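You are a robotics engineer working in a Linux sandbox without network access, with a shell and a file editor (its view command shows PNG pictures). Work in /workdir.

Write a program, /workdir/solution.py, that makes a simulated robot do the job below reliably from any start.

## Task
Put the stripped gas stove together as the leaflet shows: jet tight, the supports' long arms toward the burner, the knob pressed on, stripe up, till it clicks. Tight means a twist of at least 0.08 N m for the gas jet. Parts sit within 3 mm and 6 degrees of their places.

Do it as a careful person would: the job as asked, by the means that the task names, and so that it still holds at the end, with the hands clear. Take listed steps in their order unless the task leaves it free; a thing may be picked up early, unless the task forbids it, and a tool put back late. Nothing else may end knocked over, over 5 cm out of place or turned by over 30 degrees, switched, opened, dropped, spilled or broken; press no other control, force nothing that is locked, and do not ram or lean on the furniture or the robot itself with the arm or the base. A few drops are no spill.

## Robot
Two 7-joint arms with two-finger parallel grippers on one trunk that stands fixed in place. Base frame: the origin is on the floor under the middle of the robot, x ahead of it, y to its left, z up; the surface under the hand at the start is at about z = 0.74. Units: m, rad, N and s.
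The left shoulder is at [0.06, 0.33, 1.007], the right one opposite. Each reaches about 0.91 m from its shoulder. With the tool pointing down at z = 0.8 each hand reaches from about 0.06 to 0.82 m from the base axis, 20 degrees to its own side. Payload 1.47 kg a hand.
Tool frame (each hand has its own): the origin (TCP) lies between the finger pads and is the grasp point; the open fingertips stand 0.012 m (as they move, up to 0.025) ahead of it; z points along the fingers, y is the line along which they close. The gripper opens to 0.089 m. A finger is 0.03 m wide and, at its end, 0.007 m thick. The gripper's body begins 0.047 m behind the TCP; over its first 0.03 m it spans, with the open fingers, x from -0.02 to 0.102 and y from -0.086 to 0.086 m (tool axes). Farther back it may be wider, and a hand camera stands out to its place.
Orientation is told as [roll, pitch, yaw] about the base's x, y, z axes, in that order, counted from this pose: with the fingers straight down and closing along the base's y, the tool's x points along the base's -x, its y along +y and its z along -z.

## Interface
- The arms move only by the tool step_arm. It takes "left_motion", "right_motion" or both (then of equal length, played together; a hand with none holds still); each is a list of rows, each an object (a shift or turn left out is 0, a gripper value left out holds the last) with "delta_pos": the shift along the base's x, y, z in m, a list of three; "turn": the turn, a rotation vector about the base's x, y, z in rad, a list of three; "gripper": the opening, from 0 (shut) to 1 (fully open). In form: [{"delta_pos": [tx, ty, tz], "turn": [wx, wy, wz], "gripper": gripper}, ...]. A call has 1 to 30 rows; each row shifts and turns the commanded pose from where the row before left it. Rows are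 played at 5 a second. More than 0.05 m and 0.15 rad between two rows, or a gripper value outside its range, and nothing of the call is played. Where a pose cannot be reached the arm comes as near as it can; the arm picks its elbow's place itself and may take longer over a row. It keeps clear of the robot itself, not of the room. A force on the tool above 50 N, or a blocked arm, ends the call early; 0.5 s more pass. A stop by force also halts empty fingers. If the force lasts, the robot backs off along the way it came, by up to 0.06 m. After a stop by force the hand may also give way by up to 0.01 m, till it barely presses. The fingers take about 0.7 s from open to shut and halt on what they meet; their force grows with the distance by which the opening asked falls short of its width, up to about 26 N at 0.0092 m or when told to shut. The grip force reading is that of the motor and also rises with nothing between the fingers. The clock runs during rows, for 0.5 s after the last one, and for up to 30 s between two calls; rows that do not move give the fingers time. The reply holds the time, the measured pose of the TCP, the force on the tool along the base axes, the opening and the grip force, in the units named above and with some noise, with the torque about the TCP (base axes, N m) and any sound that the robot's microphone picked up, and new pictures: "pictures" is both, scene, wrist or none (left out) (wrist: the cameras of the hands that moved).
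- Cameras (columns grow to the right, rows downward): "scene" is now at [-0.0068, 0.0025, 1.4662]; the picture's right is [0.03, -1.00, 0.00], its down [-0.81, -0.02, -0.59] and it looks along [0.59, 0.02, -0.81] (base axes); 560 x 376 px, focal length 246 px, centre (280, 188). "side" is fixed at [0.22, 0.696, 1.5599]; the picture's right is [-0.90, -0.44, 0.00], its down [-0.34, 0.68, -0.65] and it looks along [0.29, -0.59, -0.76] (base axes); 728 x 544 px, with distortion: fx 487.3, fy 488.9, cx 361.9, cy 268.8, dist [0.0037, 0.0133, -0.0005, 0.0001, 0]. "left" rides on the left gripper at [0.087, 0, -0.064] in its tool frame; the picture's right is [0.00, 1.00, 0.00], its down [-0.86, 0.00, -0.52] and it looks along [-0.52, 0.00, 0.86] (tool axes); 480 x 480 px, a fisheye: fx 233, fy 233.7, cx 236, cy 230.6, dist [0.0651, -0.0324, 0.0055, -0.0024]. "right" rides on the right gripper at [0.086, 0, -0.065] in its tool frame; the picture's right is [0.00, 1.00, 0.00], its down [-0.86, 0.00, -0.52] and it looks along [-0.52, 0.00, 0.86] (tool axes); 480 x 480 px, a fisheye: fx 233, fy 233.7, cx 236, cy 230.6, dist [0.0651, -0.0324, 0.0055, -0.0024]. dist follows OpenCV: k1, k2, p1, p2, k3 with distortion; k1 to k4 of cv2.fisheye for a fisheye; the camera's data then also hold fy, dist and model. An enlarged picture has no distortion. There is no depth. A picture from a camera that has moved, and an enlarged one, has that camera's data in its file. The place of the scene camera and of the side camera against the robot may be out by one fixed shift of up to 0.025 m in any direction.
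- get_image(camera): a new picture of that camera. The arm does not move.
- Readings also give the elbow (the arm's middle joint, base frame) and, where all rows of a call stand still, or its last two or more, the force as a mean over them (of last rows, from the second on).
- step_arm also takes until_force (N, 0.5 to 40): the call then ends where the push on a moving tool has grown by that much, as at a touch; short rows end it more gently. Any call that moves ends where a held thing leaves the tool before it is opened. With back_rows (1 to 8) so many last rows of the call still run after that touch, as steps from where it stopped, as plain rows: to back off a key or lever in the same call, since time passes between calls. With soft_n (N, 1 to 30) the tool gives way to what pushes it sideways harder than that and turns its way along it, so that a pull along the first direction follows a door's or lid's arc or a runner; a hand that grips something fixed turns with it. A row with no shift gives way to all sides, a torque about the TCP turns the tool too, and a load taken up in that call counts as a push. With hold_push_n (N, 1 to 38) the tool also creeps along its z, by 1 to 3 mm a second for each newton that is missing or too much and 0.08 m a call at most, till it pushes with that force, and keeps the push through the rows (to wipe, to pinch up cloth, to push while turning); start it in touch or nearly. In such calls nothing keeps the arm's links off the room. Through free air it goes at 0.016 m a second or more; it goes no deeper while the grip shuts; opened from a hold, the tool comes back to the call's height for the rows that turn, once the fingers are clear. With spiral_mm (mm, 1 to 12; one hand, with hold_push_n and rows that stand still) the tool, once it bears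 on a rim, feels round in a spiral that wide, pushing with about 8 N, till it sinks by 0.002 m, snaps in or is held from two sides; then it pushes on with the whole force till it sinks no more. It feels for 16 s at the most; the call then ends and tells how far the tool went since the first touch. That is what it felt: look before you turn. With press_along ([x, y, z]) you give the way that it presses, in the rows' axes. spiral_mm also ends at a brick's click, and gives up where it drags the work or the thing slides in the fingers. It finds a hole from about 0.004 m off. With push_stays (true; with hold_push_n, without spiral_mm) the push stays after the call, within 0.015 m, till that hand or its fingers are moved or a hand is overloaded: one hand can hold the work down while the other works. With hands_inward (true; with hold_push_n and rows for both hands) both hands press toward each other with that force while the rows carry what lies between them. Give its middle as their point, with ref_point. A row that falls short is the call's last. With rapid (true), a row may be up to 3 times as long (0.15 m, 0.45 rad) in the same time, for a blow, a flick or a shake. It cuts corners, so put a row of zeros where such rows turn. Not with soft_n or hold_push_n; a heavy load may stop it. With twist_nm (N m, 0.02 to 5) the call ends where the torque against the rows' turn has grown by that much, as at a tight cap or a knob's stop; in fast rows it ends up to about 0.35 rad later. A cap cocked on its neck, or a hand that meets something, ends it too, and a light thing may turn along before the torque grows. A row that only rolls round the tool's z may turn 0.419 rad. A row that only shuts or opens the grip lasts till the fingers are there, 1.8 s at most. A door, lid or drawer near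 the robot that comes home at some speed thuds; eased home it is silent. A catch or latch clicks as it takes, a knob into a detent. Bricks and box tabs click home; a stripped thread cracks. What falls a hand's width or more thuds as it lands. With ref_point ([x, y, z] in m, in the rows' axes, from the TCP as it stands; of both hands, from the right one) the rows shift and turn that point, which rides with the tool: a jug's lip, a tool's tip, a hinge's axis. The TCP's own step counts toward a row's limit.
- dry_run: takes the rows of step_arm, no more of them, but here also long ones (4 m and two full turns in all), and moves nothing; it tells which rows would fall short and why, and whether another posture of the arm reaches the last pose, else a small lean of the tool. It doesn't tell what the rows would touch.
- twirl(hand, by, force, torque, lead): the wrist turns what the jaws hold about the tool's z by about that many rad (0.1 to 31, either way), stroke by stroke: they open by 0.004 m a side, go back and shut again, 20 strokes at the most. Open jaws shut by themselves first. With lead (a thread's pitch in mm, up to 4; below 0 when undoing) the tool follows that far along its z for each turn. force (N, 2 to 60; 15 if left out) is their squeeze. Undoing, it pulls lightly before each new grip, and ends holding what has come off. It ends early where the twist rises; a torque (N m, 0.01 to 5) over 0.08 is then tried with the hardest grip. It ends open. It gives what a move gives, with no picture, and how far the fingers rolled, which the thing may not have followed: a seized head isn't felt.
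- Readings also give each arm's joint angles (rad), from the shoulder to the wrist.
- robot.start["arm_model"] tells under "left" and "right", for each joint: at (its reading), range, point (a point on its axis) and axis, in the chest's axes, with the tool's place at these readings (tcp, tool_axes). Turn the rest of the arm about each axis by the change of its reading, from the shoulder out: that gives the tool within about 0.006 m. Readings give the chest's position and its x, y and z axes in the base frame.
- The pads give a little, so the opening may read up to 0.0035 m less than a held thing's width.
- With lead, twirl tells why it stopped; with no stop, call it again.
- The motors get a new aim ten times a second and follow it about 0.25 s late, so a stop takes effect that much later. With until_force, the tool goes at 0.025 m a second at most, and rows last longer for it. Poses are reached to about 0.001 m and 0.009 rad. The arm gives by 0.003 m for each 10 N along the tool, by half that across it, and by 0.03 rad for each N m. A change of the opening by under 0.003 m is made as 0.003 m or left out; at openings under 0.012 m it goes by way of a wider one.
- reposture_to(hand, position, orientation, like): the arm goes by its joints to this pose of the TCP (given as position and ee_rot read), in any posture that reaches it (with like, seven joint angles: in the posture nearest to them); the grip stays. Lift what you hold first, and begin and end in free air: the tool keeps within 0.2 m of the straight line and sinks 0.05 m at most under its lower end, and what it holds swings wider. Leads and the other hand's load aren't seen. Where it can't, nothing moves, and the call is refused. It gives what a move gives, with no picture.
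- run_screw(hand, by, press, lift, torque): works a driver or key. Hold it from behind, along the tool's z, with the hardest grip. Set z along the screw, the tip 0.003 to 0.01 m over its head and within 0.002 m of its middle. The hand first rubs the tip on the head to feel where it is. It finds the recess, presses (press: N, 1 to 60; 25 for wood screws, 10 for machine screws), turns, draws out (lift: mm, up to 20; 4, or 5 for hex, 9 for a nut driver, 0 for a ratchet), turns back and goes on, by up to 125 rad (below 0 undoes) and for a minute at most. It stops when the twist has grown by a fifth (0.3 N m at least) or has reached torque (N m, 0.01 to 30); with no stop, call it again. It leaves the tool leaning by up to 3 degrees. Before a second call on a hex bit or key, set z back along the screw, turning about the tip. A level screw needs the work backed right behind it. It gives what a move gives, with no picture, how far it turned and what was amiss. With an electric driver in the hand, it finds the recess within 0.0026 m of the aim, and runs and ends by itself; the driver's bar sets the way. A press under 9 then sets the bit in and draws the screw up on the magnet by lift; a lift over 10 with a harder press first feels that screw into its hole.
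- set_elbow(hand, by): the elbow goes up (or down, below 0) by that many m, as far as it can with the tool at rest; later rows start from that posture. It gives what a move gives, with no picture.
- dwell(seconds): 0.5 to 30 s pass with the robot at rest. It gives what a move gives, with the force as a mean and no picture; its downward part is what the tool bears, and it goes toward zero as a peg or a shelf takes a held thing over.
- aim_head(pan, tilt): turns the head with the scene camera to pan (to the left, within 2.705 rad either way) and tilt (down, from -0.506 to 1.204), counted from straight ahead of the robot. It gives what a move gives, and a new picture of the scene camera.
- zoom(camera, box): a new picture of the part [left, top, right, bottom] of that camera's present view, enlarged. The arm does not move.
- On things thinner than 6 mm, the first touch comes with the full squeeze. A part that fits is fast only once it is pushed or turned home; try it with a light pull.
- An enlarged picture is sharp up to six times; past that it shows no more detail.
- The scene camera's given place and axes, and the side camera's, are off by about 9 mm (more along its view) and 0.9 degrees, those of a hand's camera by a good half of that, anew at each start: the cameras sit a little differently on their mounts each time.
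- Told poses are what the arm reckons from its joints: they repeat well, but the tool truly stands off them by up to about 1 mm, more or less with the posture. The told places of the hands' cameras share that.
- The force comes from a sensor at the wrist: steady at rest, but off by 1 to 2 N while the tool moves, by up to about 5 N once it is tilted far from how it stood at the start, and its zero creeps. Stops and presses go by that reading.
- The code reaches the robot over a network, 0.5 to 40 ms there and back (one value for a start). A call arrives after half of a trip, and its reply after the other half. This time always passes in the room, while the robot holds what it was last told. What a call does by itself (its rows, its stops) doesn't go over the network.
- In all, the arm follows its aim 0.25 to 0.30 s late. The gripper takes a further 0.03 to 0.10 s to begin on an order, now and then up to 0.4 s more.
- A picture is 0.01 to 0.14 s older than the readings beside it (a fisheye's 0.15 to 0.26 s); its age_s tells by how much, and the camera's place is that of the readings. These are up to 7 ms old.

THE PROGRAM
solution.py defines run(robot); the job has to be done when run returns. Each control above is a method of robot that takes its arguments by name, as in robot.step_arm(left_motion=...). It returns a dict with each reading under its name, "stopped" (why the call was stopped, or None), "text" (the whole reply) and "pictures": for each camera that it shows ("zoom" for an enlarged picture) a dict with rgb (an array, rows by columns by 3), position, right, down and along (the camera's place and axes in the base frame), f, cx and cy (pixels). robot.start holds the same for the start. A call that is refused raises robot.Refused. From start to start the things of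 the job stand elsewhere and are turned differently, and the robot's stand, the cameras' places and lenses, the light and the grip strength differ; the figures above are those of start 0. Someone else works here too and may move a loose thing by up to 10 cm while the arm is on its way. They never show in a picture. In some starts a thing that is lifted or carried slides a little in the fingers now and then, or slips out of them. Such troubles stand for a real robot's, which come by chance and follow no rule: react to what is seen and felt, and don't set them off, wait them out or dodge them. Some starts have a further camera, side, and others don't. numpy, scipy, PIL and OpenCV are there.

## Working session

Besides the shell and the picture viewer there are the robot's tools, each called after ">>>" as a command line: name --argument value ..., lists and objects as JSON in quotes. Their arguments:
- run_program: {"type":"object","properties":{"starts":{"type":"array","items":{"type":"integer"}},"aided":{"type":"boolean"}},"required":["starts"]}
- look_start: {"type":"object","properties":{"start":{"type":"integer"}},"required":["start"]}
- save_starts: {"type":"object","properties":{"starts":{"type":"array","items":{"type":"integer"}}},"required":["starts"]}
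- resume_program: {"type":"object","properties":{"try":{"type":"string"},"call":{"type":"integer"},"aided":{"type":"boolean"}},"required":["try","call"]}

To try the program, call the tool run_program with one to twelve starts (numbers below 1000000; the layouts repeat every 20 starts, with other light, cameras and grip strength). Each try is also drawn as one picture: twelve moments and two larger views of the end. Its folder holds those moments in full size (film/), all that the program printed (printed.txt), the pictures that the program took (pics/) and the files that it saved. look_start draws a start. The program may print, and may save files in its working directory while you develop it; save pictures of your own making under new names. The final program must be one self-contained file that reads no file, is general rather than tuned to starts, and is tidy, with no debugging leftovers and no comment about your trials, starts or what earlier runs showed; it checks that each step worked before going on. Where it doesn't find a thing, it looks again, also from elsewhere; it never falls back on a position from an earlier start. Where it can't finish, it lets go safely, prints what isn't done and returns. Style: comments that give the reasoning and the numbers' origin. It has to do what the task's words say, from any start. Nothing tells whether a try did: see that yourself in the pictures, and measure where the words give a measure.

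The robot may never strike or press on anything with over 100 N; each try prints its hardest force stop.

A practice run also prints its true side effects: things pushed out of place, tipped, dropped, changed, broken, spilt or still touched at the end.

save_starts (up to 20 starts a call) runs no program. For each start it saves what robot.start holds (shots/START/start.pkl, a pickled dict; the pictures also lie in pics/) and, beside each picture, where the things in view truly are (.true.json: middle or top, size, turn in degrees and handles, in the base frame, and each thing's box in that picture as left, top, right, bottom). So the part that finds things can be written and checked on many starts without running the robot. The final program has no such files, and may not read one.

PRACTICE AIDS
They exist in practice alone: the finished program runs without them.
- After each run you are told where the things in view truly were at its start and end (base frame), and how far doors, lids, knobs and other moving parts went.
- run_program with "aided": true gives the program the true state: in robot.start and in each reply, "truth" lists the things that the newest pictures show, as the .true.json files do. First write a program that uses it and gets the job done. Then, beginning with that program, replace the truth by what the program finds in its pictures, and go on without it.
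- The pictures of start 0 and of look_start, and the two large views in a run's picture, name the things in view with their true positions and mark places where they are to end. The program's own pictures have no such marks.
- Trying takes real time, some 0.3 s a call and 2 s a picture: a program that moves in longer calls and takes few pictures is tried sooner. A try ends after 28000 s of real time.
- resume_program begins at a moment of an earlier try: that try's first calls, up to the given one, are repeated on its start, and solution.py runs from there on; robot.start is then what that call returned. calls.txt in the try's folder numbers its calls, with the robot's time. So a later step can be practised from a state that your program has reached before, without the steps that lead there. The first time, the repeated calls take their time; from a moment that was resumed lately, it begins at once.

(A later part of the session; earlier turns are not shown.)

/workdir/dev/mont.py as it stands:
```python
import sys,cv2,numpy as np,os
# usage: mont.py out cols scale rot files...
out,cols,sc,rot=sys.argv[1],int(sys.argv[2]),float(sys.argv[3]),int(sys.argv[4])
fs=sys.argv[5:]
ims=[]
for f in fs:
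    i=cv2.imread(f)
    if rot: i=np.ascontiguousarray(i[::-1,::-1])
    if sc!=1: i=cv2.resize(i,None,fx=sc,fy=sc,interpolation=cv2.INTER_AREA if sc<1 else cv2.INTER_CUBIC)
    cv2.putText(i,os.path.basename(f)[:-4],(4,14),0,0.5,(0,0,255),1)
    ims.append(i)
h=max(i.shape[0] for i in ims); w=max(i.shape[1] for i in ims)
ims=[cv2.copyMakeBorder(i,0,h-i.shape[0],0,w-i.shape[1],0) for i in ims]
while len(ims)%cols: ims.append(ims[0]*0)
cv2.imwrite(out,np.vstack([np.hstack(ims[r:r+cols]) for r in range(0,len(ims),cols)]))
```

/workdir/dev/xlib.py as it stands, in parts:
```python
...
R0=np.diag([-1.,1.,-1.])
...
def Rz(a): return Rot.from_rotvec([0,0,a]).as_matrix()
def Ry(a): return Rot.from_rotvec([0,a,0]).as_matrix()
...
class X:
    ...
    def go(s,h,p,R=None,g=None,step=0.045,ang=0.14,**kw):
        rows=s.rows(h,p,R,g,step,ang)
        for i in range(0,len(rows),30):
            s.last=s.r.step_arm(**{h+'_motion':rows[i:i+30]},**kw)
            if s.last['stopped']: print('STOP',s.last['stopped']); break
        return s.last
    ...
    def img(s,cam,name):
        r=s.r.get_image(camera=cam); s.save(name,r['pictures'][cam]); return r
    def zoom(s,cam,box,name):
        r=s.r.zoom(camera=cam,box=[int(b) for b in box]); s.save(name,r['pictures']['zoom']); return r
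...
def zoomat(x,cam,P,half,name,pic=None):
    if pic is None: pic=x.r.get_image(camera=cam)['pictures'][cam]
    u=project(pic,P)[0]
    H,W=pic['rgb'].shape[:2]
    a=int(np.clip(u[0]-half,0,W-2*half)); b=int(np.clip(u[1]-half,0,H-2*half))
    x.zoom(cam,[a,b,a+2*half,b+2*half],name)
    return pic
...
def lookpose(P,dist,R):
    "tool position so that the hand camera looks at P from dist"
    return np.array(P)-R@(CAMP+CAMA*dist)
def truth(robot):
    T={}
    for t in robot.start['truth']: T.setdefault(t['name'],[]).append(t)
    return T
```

View /workdir/view/m.png

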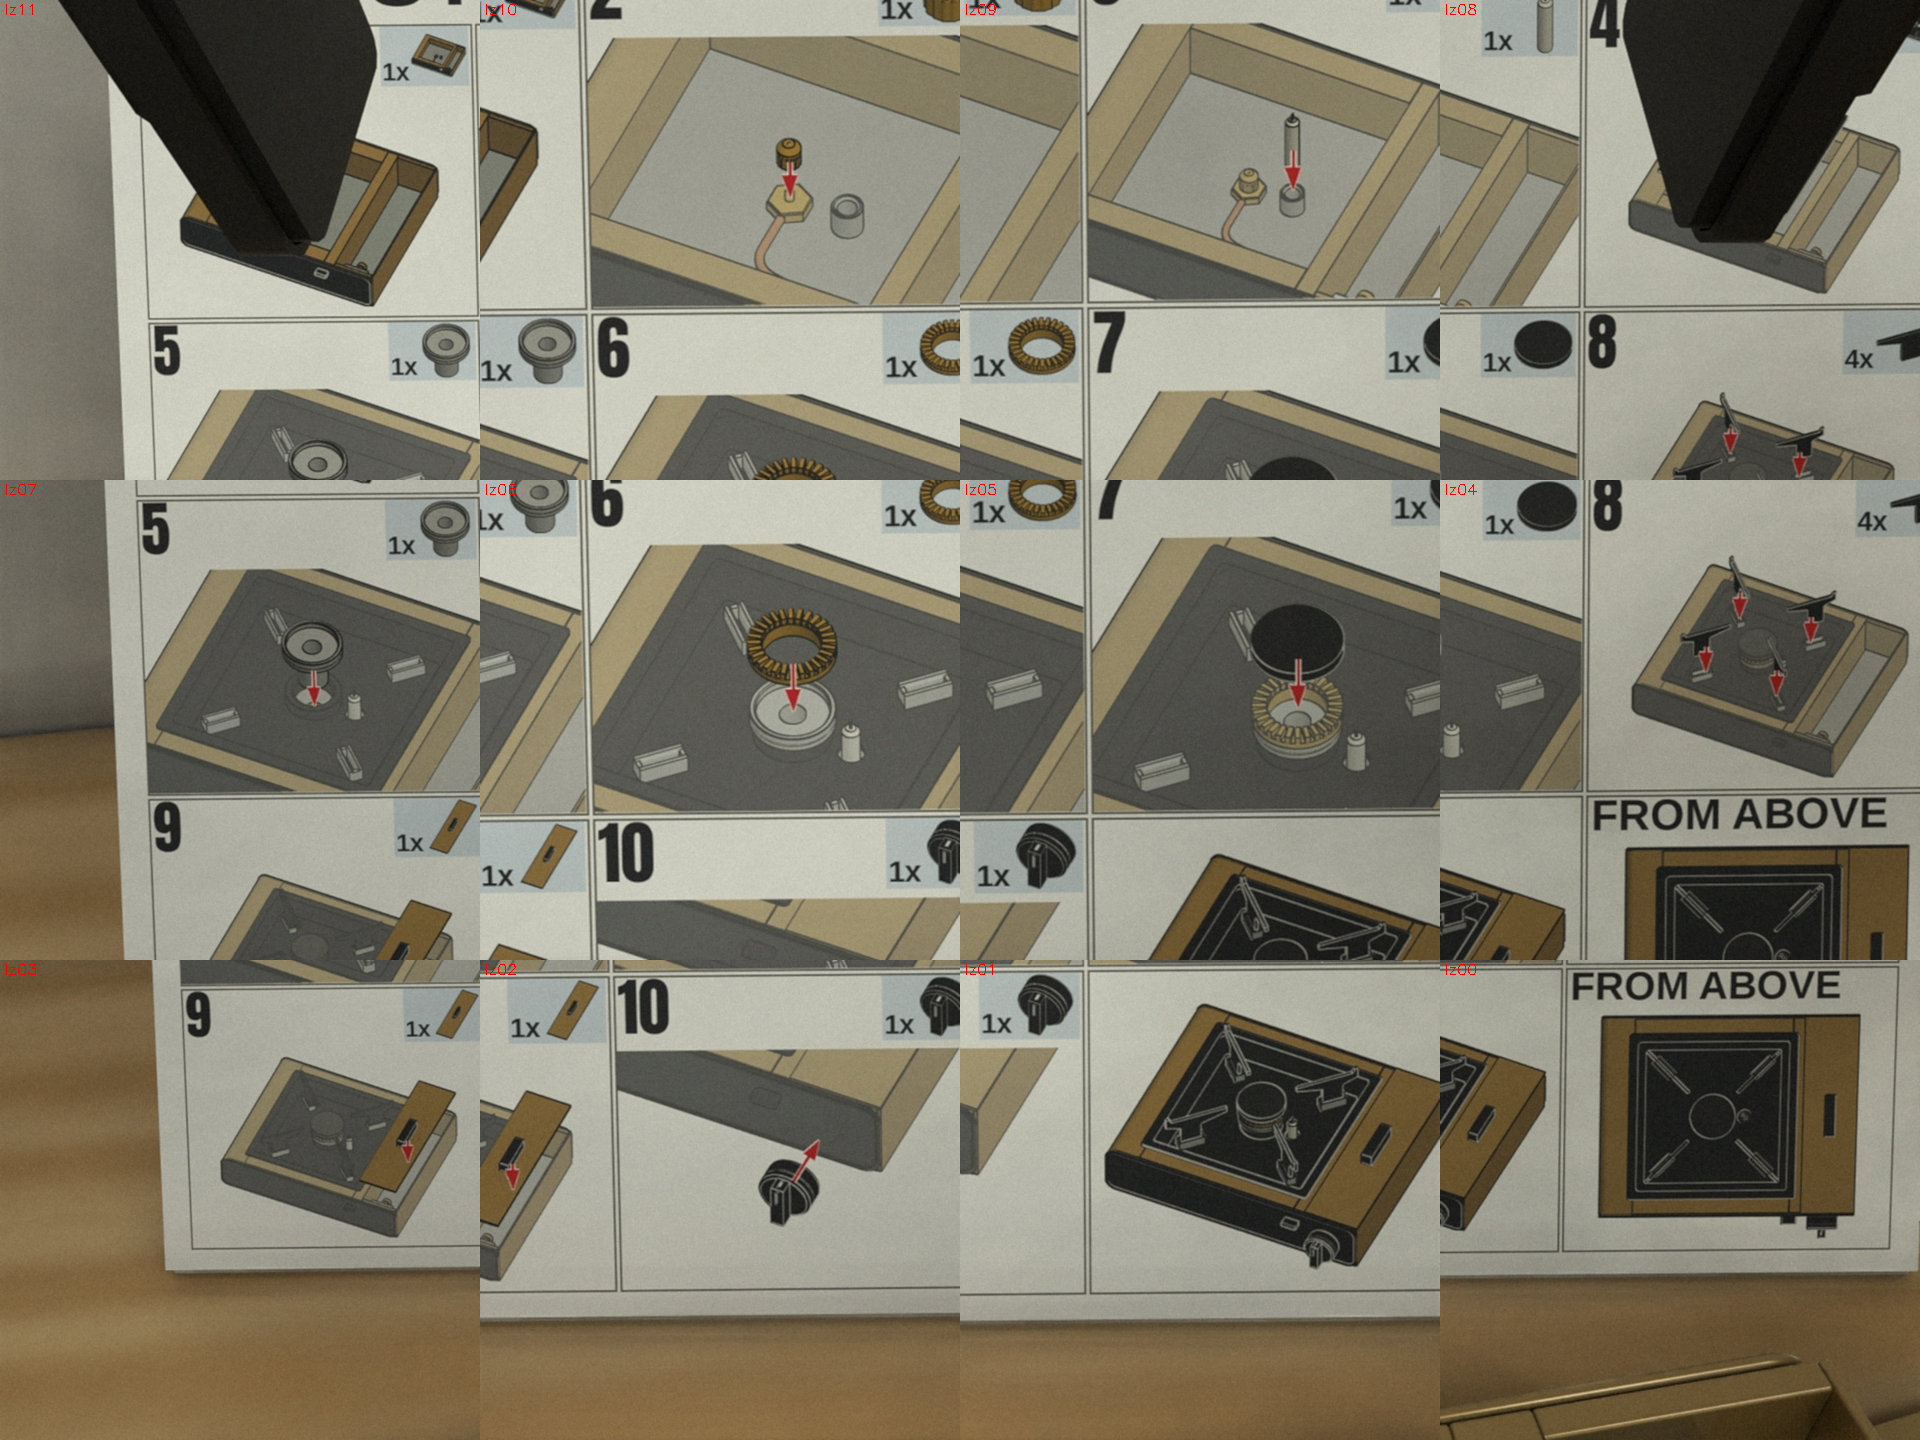

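```bash
cd /workdir; cat > dev/e3.py <<'EOF'
def run(robot):
    x=X(robot); T=truth(robot)
    def look(h,P,dist,R,name,half=40,extra=()):
        p=lookpose(P,dist,R)
        r=x.go(h,p,R)
        print(name,np.round(p,3),r[h+'_position'],r[h+'_ee_rot'])
        pic=x.img(h,name)['pictures'][h]
        zoomat(x,h,P,half,name+'_z',pic)
        for i,(Q,hf) in enumerate(extra): zoomat(x,h,Q,hf,name+'_z%d'%i,pic)
    D=Ry(0.545)@R0
    c=lambda n,i=0: np.array(T[n][i]['centre'])
    x.go('right',[0.35,-0.35,1.1])
    S=c('stripped gas stove')
    look('left',S,0.3,D,'stove',140,[(S+[0,0.0,0],50),(S+[-0.11,-0.12,0],50)])
    look('left',S+[0,0.0,-0.02],0.2,R0,'stoveo',50)
    x.go('left',[0.4,0.3,1.05],R0)
    look('left',c('drip pan'),0.25,D,'pan',120,[(c('drip pan'),45)])
    look('left',c('drip pan'),0.22,R0,'pano',120,[(c('drip pan'),45)])
    look('left',c('gas jet'),0.22,D,'jet',40,[(c('spark igniter'),40),(c('burner crown'),45)])
    look('left',c('gas jet'),0.2,Ry(-0.3)@R0,'jeto',40,[(c('spark igniter'),50),(c('burner crown'),45)])
    x.go('left',[0.35,0.45,1.1],R0)
    look('right',c('gas knob'),0.2,D,'knob',50)
    look('right',c('gas knob'),0.2,Ry(-0.3)@R0,'knobo',50)
    look('right',c('gas knob'),0.2,Rz(1.57)@Ry(-0.3)@R0,'knobs',50)
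    x.go('right',[0.4,-0.2,1.0],R0)
    look('right',c('burner cap'),0.2,D,'cap',50)
    look('right',c('burner cap'),0.22,Ry(-0.5)@R0,'capo',50)
    x.go('right',[0.4,-0.2,1.0],R0)
    look('right',c('burner cup'),0.2,D,'cup',50)
    look('right',c('burner cup'),0.22,Ry(-0.4)@R0,'cupo',50)
    x.go('right',[0.5,-0.2,1.0],R0)
    look('right',c('pan support',1),0.22,D,'sup',100)
    look('right',c('pan support',0),0.22,Ry(-0.4)@R0,'supo',70)
    look('right',c('canister bay cover'),0.25,D,'cov',130)
    x.go('right',[0.35,-0.1,1.0],R0)
    look('right',S+[-0.139,-0.12,0],0.2,Rz(0.3)@Ry(-0.5)@R0,'front',60)
EOF
cat dev/xlib.py dev/e3.py > solution.py
```

```text
(no output)
```

>>> run_program --starts '[3]' --aided true

```text
start 3: the program ran to its end; ended at 49 s after 66 calls; force stops 0; side effects: none; picture: runs/004_start3/film.png
truly, at the start (base frame, m): stripped gas stove middle [0.531, 0.14, 0.779], turned -90.0 degrees; spark igniter middle [0.388, 0.384, 0.78], turned -84.0 degrees; drip pan middle [0.59, 0.46, 0.754], turned -95.0 degrees; burner cup middle [0.699, -0.354, 0.766], turned -131.0 degrees; burner crown middle [0.373, 0.518, 0.756], turned -84.0 degrees; burner cap middle [0.436, -0.274, 0.748], turned 153.0 degrees; canister bay cover middle [0.586, -0.101, 0.753], turned 94.0 degrees; pan support middle [0.542, -0.223, 0.775], turned -90.0 degrees; pan support middle [0.582, -0.223, 0.775], turned -90.0 degrees; pan support middle [0.622, -0.223, 0.775], turned -90.0 degrees; pan support middle [0.662, -0.223, 0.775], turned -90.0 degrees; gas jet middle [0.382, 0.434, 0.757], turned -84.0 degrees; gas knob middle [0.387, -0.103, 0.768], turned -72.0 degrees; knob rest middle [0.392, -0.102, 0.746], turned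 -72.0 degrees; support rack middle [0.602, -0.23, 0.751], turned -90.0 degrees
truly, at the end (base frame, m): stripped gas stove middle [0.531, 0.14, 0.779], turned -90.0 degrees; spark igniter middle [0.388, 0.384, 0.78], turned -84.0 degrees; drip pan middle [0.59, 0.46, 0.754], turned -95.0 degrees; burner cup middle [0.699, -0.354, 0.766], turned -131.0 degrees; burner crown middle [0.373, 0.518, 0.756], turned -84.0 degrees; burner cap middle [0.436, -0.274, 0.748], turned 153.0 degrees; canister bay cover middle [0.586, -0.101, 0.753], turned 94.0 degrees; pan support middle [0.542, -0.223, 0.775], turned -90.0 degrees; pan support middle [0.582, -0.223, 0.775], turned -90.0 degrees; pan support middle [0.622, -0.223, 0.775], turned -90.0 degrees; pan support middle [0.662, -0.223, 0.775], turned -90.0 degrees; gas jet middle [0.382, 0.434, 0.757], turned -84.0 degrees; gas knob middle [0.387, -0.103, 0.768], turned -72.0 degrees; knob rest middle [0.392, -0.102, 0.746], turned -72.0 degrees; burner parts board middle [0.379, 0.458, 0.753], turned -84.0 degrees; support rack middle [0.602, -0.23, 0.751], turned -90.0 degrees
stove [0.572 0.14  0.979] [0.5717, 0.1398, 0.9786] [0.0, 0.55, -0.002]
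stoveo [0.514 0.14  0.866] [0.514, 0.1411, 0.8665] [0.002, -0.003, 0.001]
pan [0.631 0.46  0.904] [0.6179, 0.4521, 0.9119] [0.0, 0.518, 0.0]
pano [0.563 0.46  0.878] [0.5628, 0.4589, 0.8788] [0.002, 0.004, 0.0]
jet [0.423 0.434 0.877] [0.4231, 0.435, 0.8776] [-0.002, 0.532, 0.004]
jeto [0.334 0.434 0.854] [0.3334, 0.4336, 0.8539] [0.002, -0.288, -0.004]
knob [ 0.428 -0.103  0.868] [0.4286, -0.1035, 0.8688] [0.0, 0.55, 0.002]
knobo [ 0.339 -0.103  0.865] [0.3382, -0.1024, 0.8653] [0.005, -0.304, -0.002]
knobs [ 0.387 -0.151  0.865] [0.3785, -0.1422, 0.865] [-0.002, -0.304, 1.292]
cap [ 0.477 -0.274  0.848] [0.4776, -0.2726, 0.8472] [0.008, 0.555, 0.009]
capo [ 0.352 -0.274  0.844] [0.3526, -0.2749, 0.8444] [-0.002, -0.506, -0.007]
cup [ 0.74  -0.354  0.866] [0.6595, -0.317, 0.8966] [0.0, 0.419, 0.003]
cupo [ 0.625 -0.354  0.87 ] [0.6252, -0.3554, 0.87] [0.003, -0.401, -0.001]
sup [ 0.623 -0.223  0.895] [0.6216, -0.223, 0.8948] [0.0, 0.545, -0.002]
supo [ 0.468 -0.223  0.879] [0.4689, -0.2231, 0.8797] [-0.002, -0.4, -0.004]
cov [ 0.627 -0.101  0.903] [0.6101, -0.1144, 0.8997] [0.009, 0.447, 0.011]
front [0.329 0.    0.865] [0.3287, 0.0, 0.8649] [-0.003, -0.499, 0.302]
```

```bash
cd /workdir/runs/004_start3; python3 ../../dev/mont.py ../../view/m.png 4 1 1 stove.png stove_z.png stove_z0.png stove_z1.png stoveo.png stoveo_z.png pan_z.png pan_z0.png pano_z.png pano_z0.png front.png front_z.png;  python3 ../../dev/mont.py ../../view/m2.png 4 1 1 jet_z.png jet_z0.png jet_z1.png jeto_z.png jeto_z0.png jeto_z1.png knob_z.png knobo_z.png knobs_z.png cap_z.png capo_z.png cup_z.png cupo_z.png sup_z.png supo_z.png cov_z.png
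```

```text
(no output)
```

View /workdir/view/m.png

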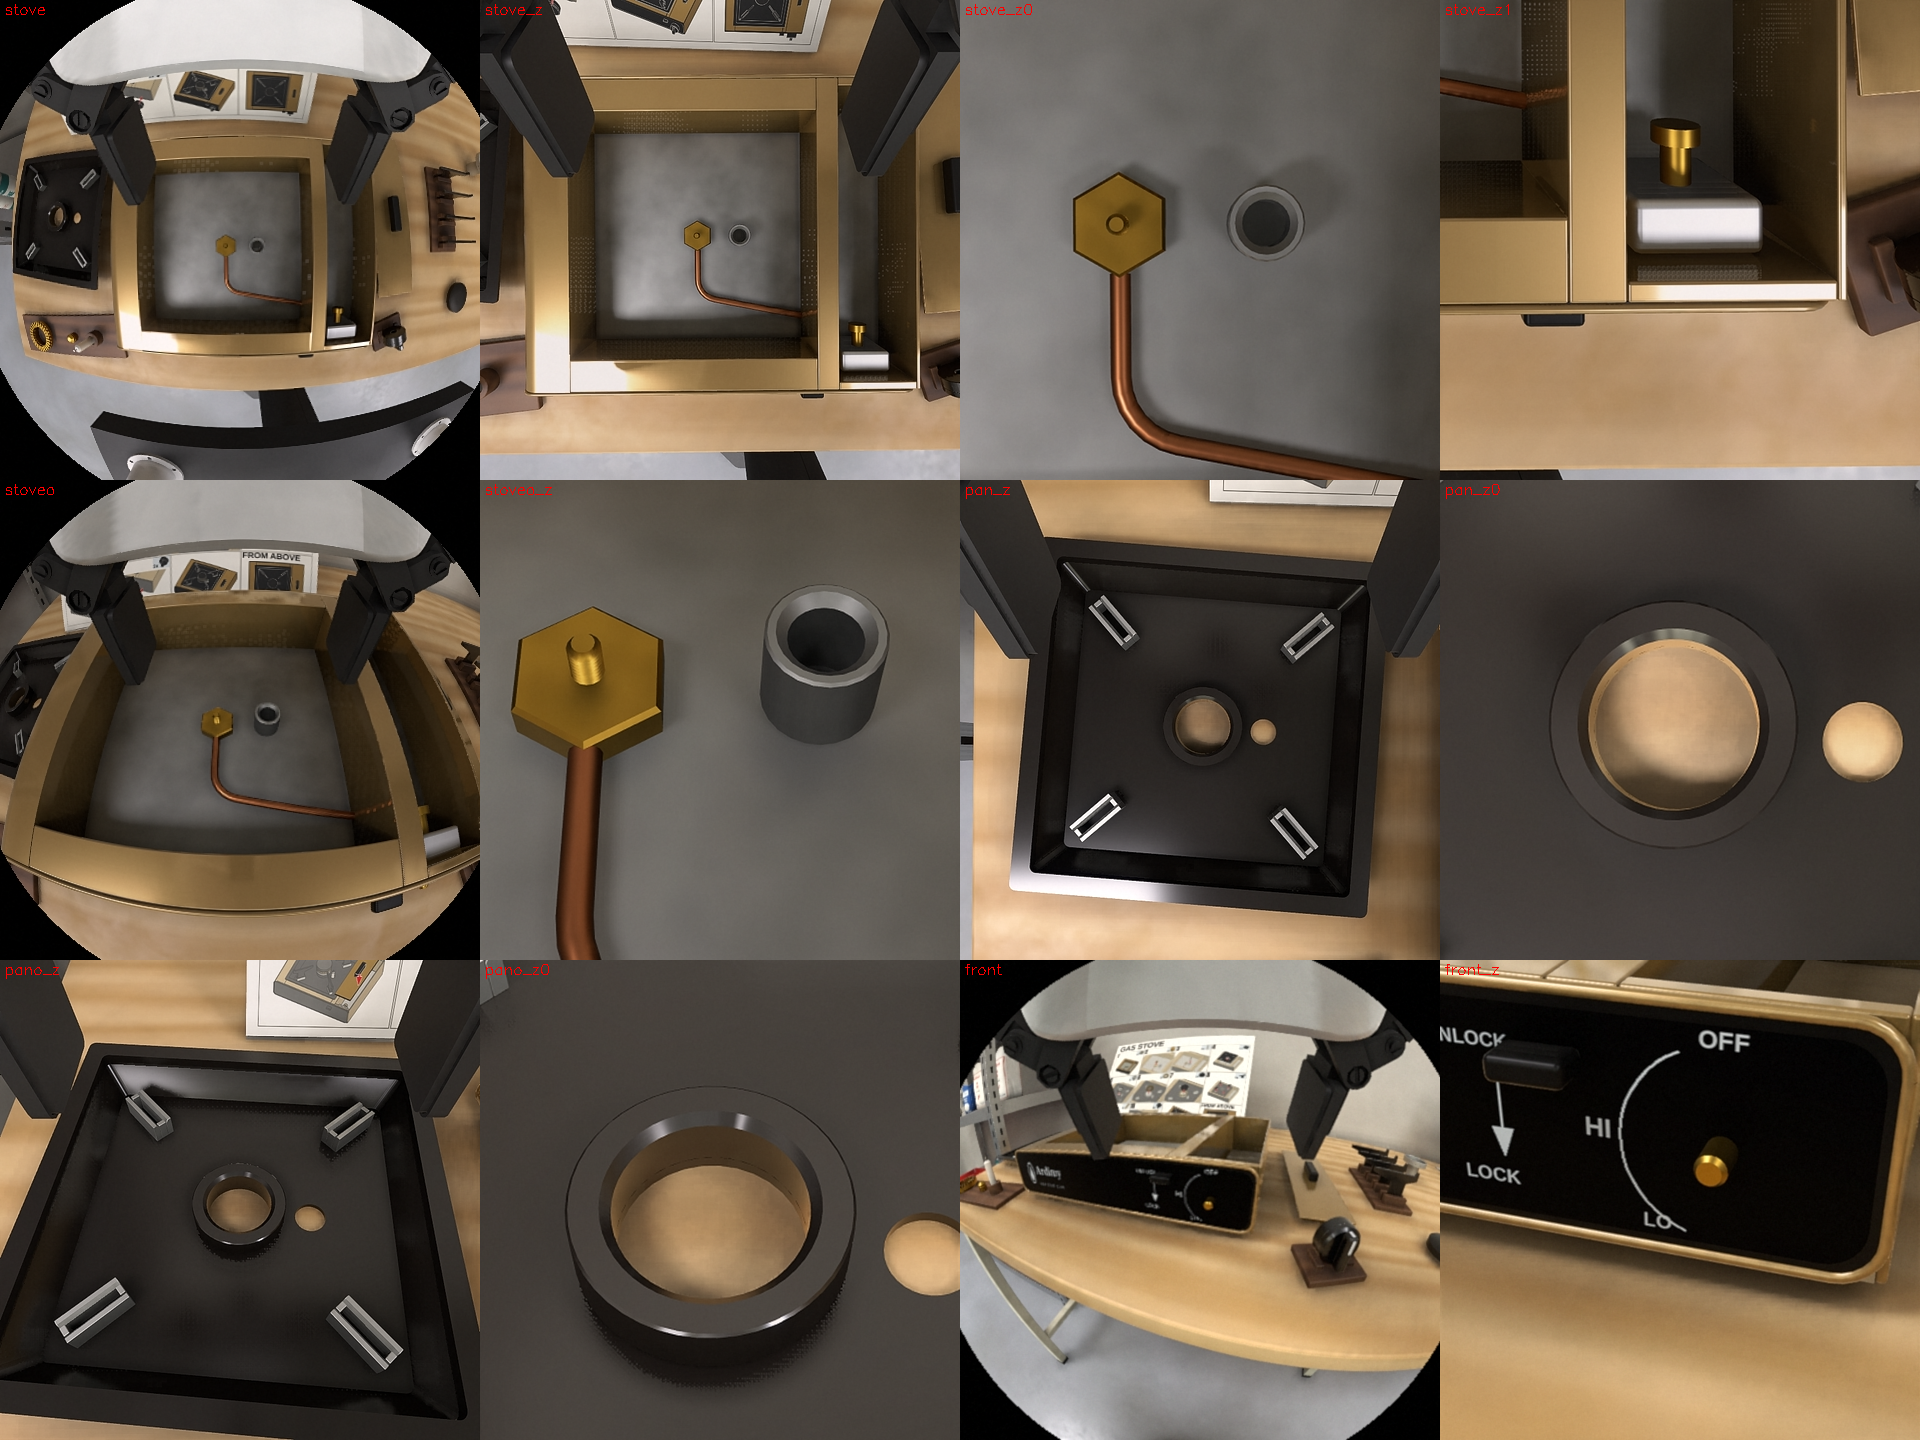

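View /workdir/view/m2.png

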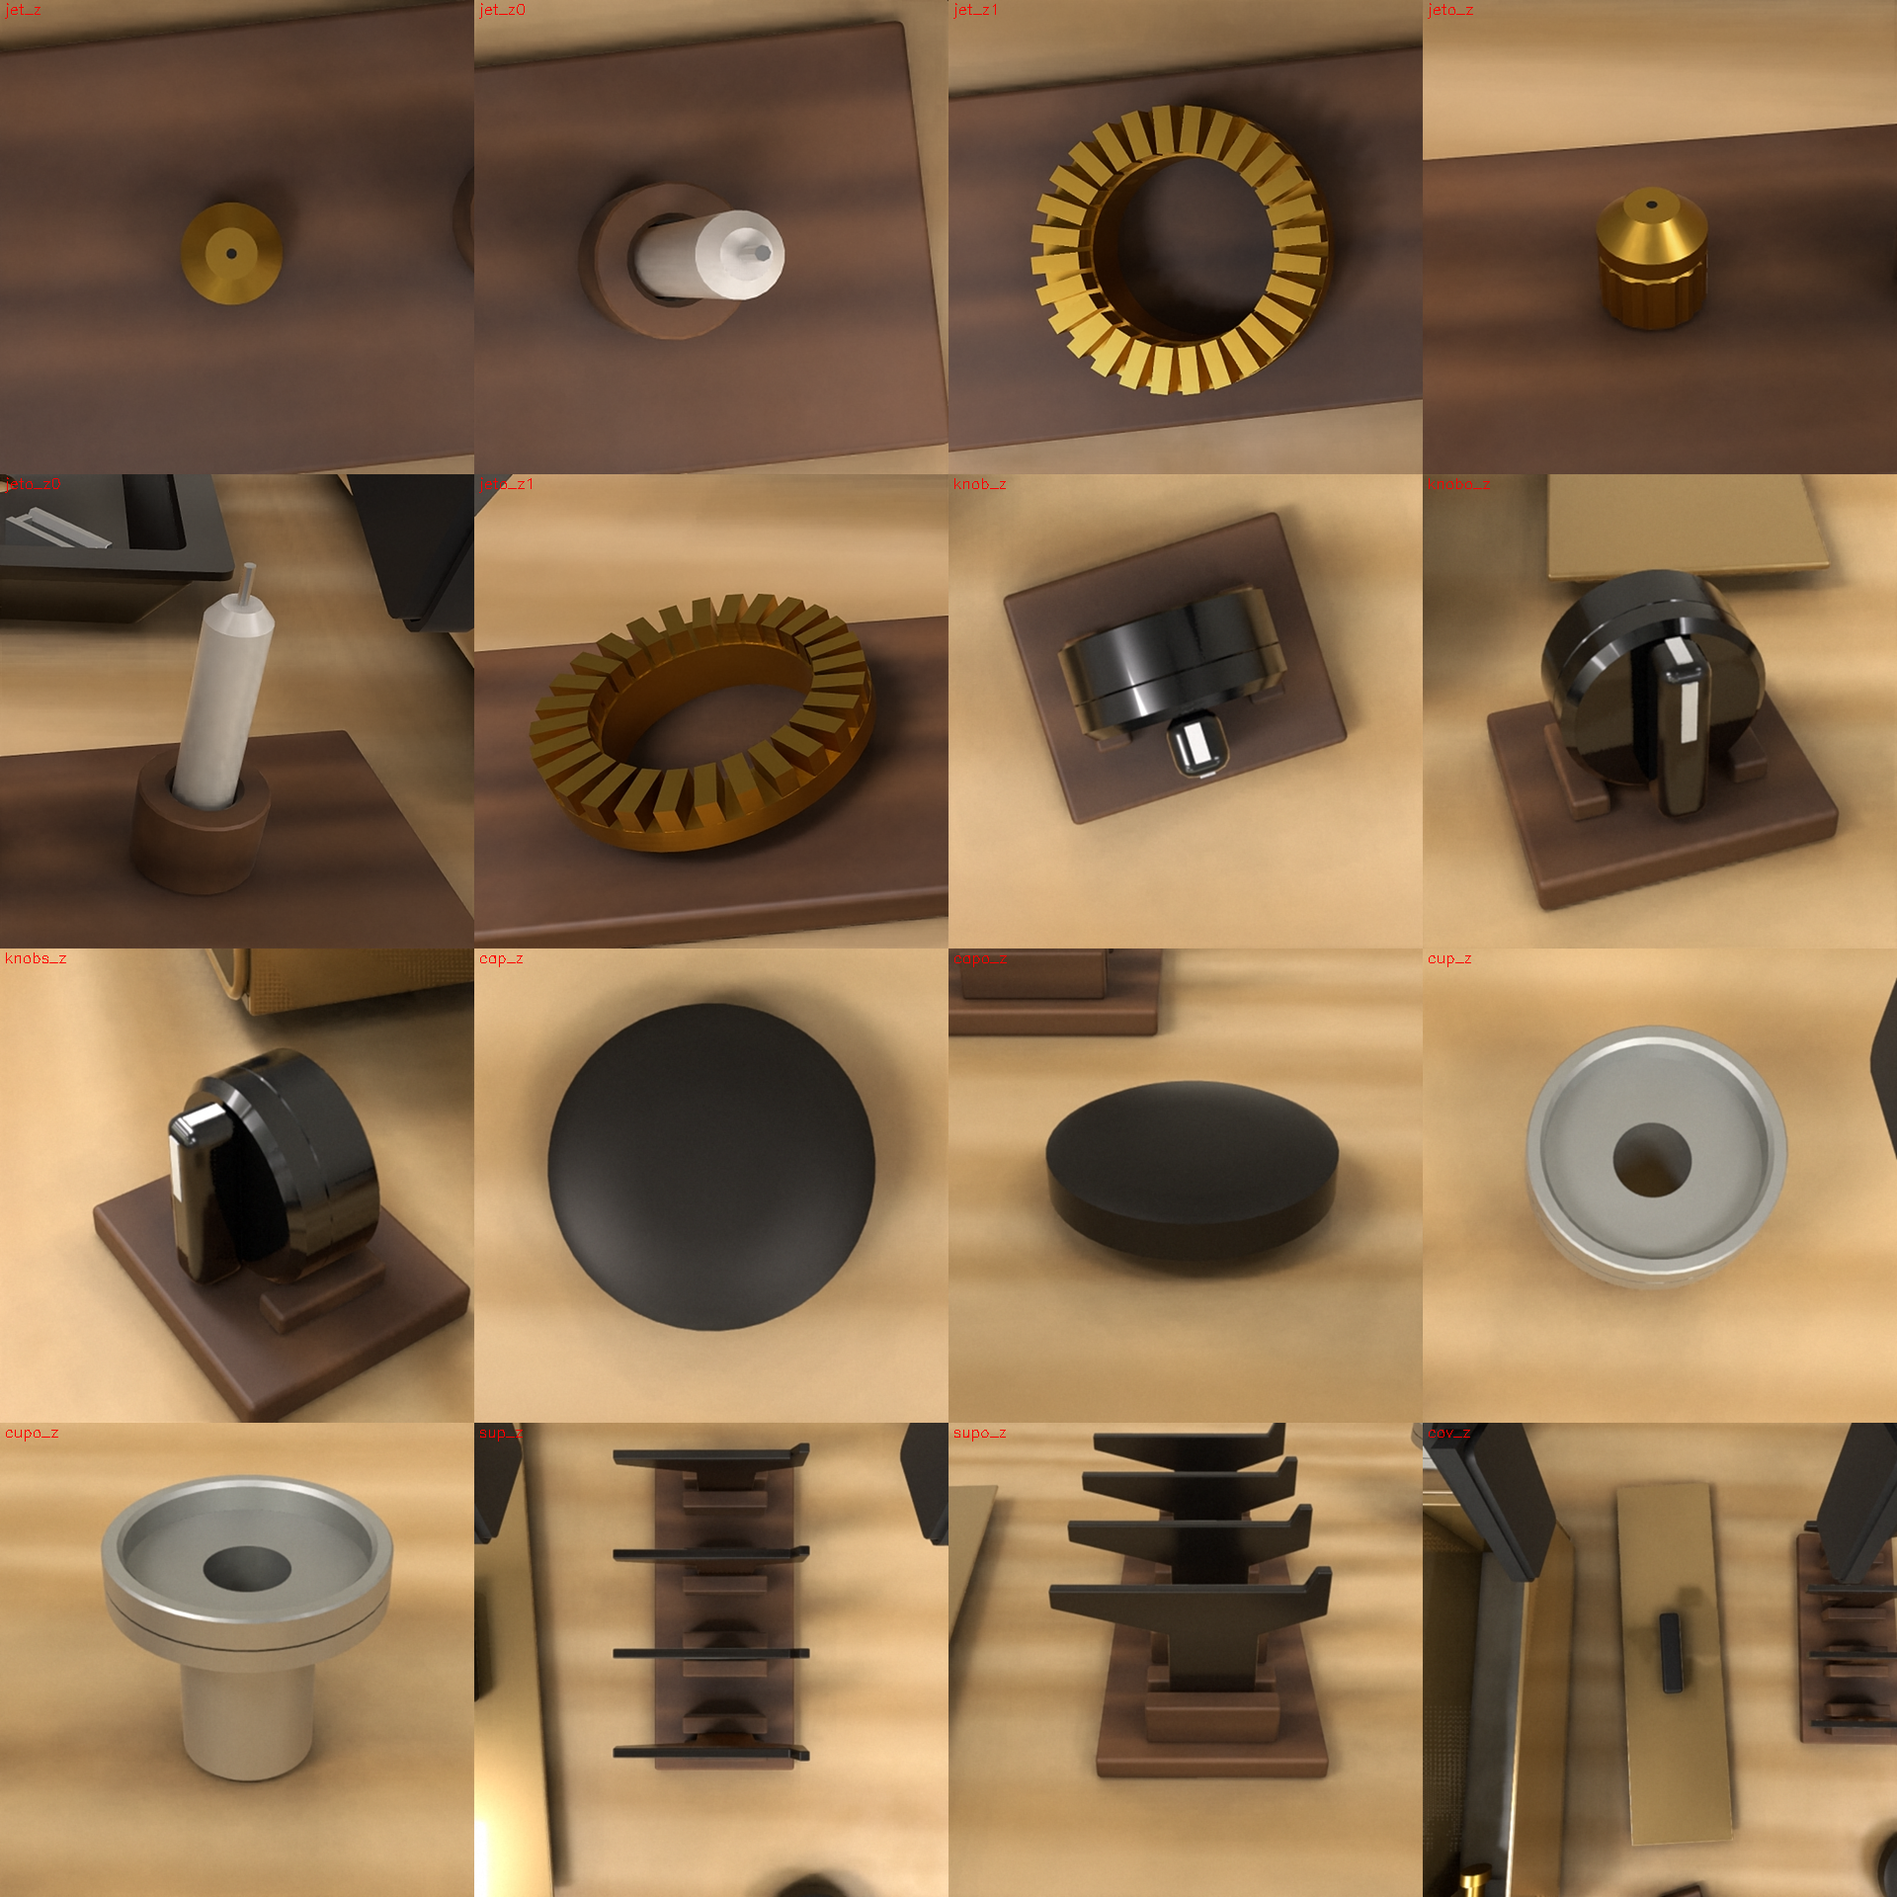

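```bash
cd /workdir; cat > dev/e4.py <<'EOF'
def run(robot):
    x=X(robot); T=truth(robot)
    t0=time.time()
    def show(tag,r,h='left'):
        s='%s t=%.1f p=%s r=%s F=%s M=%s o=%.4f g=%.1f'%(tag,r['time'],r[h+'_position'],r[h+'_ee_rot'],r[h+'_wrist_force'],r[h+'_moment'],r[h+'_opening'],r[h+'_gripper_force'])
        if r.get('pictures') and h in r['pictures']:
            p=r['pictures'][h]; s+=' cam %s %s %s'%(p['position'],p['right'],p['along'])
        print(s,'real %.1f'%(time.time()-t0))
    show('start',robot.start)
    x.go('left',[0.45,0.3,0.95],R0); show('go',x.last)
    for i in range(3): show('img',robot.get_image(camera='left'))
    show('dwell',robot.dwell(seconds=1))
    for i in range(2): show('img',robot.get_image(camera='left'))
    for i in range(4): show('zero',robot.step_arm(left_motion=[{}]))
    for i in range(6): show('+0.3mm x',robot.step_arm(left_motion=[{'delta_pos':[0.0003,0,0]}]))
    for i in range(6): show('-0.3mm x',robot.step_arm(left_motion=[{'delta_pos':[-0.0003,0,0]}]))
    for i in range(6): show('+0.5mm y',robot.step_arm(left_motion=[{'delta_pos':[0,0.0005,0]}]))
    for i in range(6): show('-0.5mm y',robot.step_arm(left_motion=[{'delta_pos':[0,-0.0005,0]}]))
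    for i in range(4): show('-2mm z',robot.step_arm(left_motion=[{'delta_pos':[0,0,-0.002]}]))
    for i in range(4): show('+2mm z',robot.step_arm(left_motion=[{'delta_pos':[0,0,0.002]}]))
    for i in range(5): show('+3mrad y',robot.step_arm(left_motion=[{'turn':[0,0.003,0]}]))
    for i in range(5): show('-3mrad y',robot.step_arm(left_motion=[{'turn':[0,-0.003,0]}]))
    r=robot.dry_run(left_motion=[{'delta_pos':[0.2,0,0]},{'delta_pos':[0.2,0,0]},{'turn':[0,0,-2]}]); print(r)
    r=robot.dry_run(left_motion=[{'delta_pos':[0.1,0,0]},{'turn':[0,0,2]}]); print(r)
    x.last=robot.step_arm(left_motion=[{}])
    x.go('left',[0.4,0.3,1.05],R0)
    x.go('right',[0.40,-0.25,0.9],R0)
    for g in (1,0.6,0.3,0):
        r=robot.step_arm(right_motion=[{'gripper':g}]); show('grip',r,'right'); print(r['text'][-300:])
        x.img('right','f%02d'%(g*10))
        x.zoom('right',[90,200,390,460],'fz%02d'%(g*10))
        if g==1:
            x.zoom('right',[70,280,170,380],'fa'); x.zoom('right',[300,280,400,380],'fb')
        if g==0: x.zoom('right',[186,270,286,370],'fc')
    show('end',robot.dwell(seconds=0.5),'right')
EOF
cat dev/xlib.py dev/e4.py > solution.py
```

```text
(no output)
```

>>> run_program --starts '[3]' --aided true

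```text
start 3: the program crashed; ended at 3 s after 2 calls; force stops 0; side effects: none; picture: runs/005_start3/film.png
truly, at the start (base frame, m): stripped gas stove middle [0.531, 0.14, 0.779], turned -90.0 degrees; spark igniter middle [0.388, 0.384, 0.78], turned -84.0 degrees; drip pan middle [0.59, 0.46, 0.754], turned -95.0 degrees; burner cup middle [0.699, -0.354, 0.766], turned -131.0 degrees; burner crown middle [0.373, 0.518, 0.756], turned -84.0 degrees; burner cap middle [0.436, -0.274, 0.748], turned 153.0 degrees; canister bay cover middle [0.586, -0.101, 0.753], turned 94.0 degrees; pan support middle [0.542, -0.223, 0.775], turned -90.0 degrees; pan support middle [0.582, -0.223, 0.775], turned -90.0 degrees; pan support middle [0.622, -0.223, 0.775], turned -90.0 degrees; pan support middle [0.662, -0.223, 0.775], turned -90.0 degrees; gas jet middle [0.382, 0.434, 0.757], turned -84.0 degrees; gas knob middle [0.387, -0.103, 0.768], turned -72.0 degrees; knob rest middle [0.392, -0.102, 0.746], turned -72.0 degrees; support rack middle [0.602, -0.23, 0.751], turned -90.0 degrees
truly, at the end (base frame, m): stripped gas stove middle [0.531, 0.14, 0.779], turned -90.0 degrees; spark igniter middle [0.388, 0.384, 0.78], turned -84.0 degrees; drip pan middle [0.59, 0.46, 0.754], turned -95.0 degrees; burner cup middle [0.699, -0.354, 0.766], turned -131.0 degrees; burner crown middle [0.373, 0.518, 0.756], turned -84.0 degrees; burner cap middle [0.436, -0.274, 0.748], turned 153.0 degrees; canister bay cover middle [0.586, -0.101, 0.753], turned 94.0 degrees; pan support middle [0.542, -0.223, 0.775], turned -90.0 degrees; pan support middle [0.582, -0.223, 0.775], turned -90.0 degrees; pan support middle [0.622, -0.223, 0.775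], turned -90.0 degrees; pan support middle [0.662, -0.223, 0.775], turned -90.0 degrees; gas jet middle [0.382, 0.434, 0.757], turned -84.0 degrees; gas knob middle [0.387, -0.103, 0.768], turned -72.0 degrees; burner parts board middle [0.379, 0.458, 0.753], turned -84.0 degrees; knob rest middle [0.392, -0.102, 0.746], turned -72.0 degrees; support rack middle [0.602, -0.23, 0.751], turned -90.0 degrees
start t=0.0 p=[0.3762, 0.1086, 1.0789] r=[0.0, 0.0, 0.002] F=[0.0, 0.0, 0.0] M=[0.0, 0.0, 0.0] o=0.0888 g=0.1 cam [0.2896 0.1074 1.1443] [-1.3e-03  1.0e+00  4.0e-04] [ 0.5168  0.001  -0.8561] real 0.0
go t=2.6 p=[0.4506, 0.2994, 0.9501] r=[0.0, 0.0, 0.002] F=[0.3, -0.1, 0.6] M=[0.01, 0.03, -0.01] o=0.0888 g=0.1 real 1.3
Traceback (most recent call last):
  File "solution.py", line 69, in run
    for i in range(3): show('img',robot.get_image(camera='left'))
                       ~~~~^^^^^^^^^^^^^^^^^^^^^^^^^^^^^^^^^^^^^^
  File "solution.py", line 63, in show
    s='%s t=%.1f p=%s r=%s F=%s M=%s o=%.4f g=%.1f'%(tag,r['time'],r[h+'_position'],r[h+'_ee_rot'],r[h+'_wrist_force'],r[h+'_moment'],r[h+'_opening'],r[h+'_gripper_force'])
                                                         ~^^^^^^^^
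KeyError: 'time'
```

```bash
cd /workdir; d=$(ls -d runs/* | tail -1); cat $d/printed.txt | cut -c1-900; cd $d;  python3 ../../dev/mont.py ../../view/m.png 4 1 0 f10.png fz10.png fz06.png fz03.png fz00.png fa.png fb.png fc.png
```

```text
start t=0.0 p=[0.3762, 0.1086, 1.0789] r=[0.0, 0.0, 0.002] F=[0.0, 0.0, 0.0] M=[0.0, 0.0, 0.0] o=0.0888 g=0.1 cam [0.2896 0.1074 1.1443] [-1.3e-03  1.0e+00  4.0e-04] [ 0.5168  0.001  -0.8561] real 0.0
go t=2.6 p=[0.4506, 0.2994, 0.9501] r=[0.0, 0.0, 0.002] F=[0.3, -0.1, 0.6] M=[0.01, 0.03, -0.01] o=0.0888 g=0.1 real 1.3
Traceback (most recent call last):
  File "solution.py", line 69, in run
    for i in range(3): show('img',robot.get_image(camera='left'))
                       ~~~~^^^^^^^^^^^^^^^^^^^^^^^^^^^^^^^^^^^^^^
  File "solution.py", line 63, in show
    s='%s t=%.1f p=%s r=%s F=%s M=%s o=%.4f g=%.1f'%(tag,r['time'],r[h+'_position'],r[h+'_ee_rot'],r[h+'_wrist_force'],r[h+'_moment'],r[h+'_opening'],r[h+'_gripper_force'])
                                                         ~^^^^^^^^
KeyError: 'time'[ WARN:0@0.008] global loadsave.cpp:275 findDecoder imread_('f10.png'): can't open/read file: check file path/integrity
[ WARN:0@0.008] global loadsave.cpp:275 findDecoder imread_('fz10.png'): can't open/read file: check file path/integrity
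[ WARN:0@0.008] global loadsave.cpp:275 findDecoder imread_('fz06.png'): can't open/read file: check file path/integrity
[ WARN:0@0.008] global loadsave.cpp:275 findDecoder imread_('fz03.png'): can't open/read file: check file path/integrity
[ WARN:0@0.008] global loadsave.cpp:275 findDecoder imread_('fz00.png'): can't open/read file: check file path/integrity
[ WARN:0@0.008] global loadsave.cpp:275 findDecoder imread_('fa.png'): can't open/read file: check file path/integrity
[ WARN:0@0.009] global loadsave.cpp:275 findDecoder imread_('fb.png'): can't open/read file: check file path/integrity
[ WARN:0@0.009] global loadsave.cpp:275 findDecoder imread_('fc.png'): can't open/read file: check file path/integrity
Traceback (most recent call last):
  File "/workdir/runs/005_start3/../../dev/mont.py", line 12, in <module>
    h=max(i.shape[0] for i in ims); w=max(i.shape[1] for i in ims)
  File "/workdir/runs/005_start3/../../dev/mont.py", line 12, in <genexpr>
    h=max(i.shape[0] for i in ims); w=max(i.shape[1] for i in ims)
          ^^^^^^^
AttributeError: 'NoneType' object has no attribute 'shape'
```

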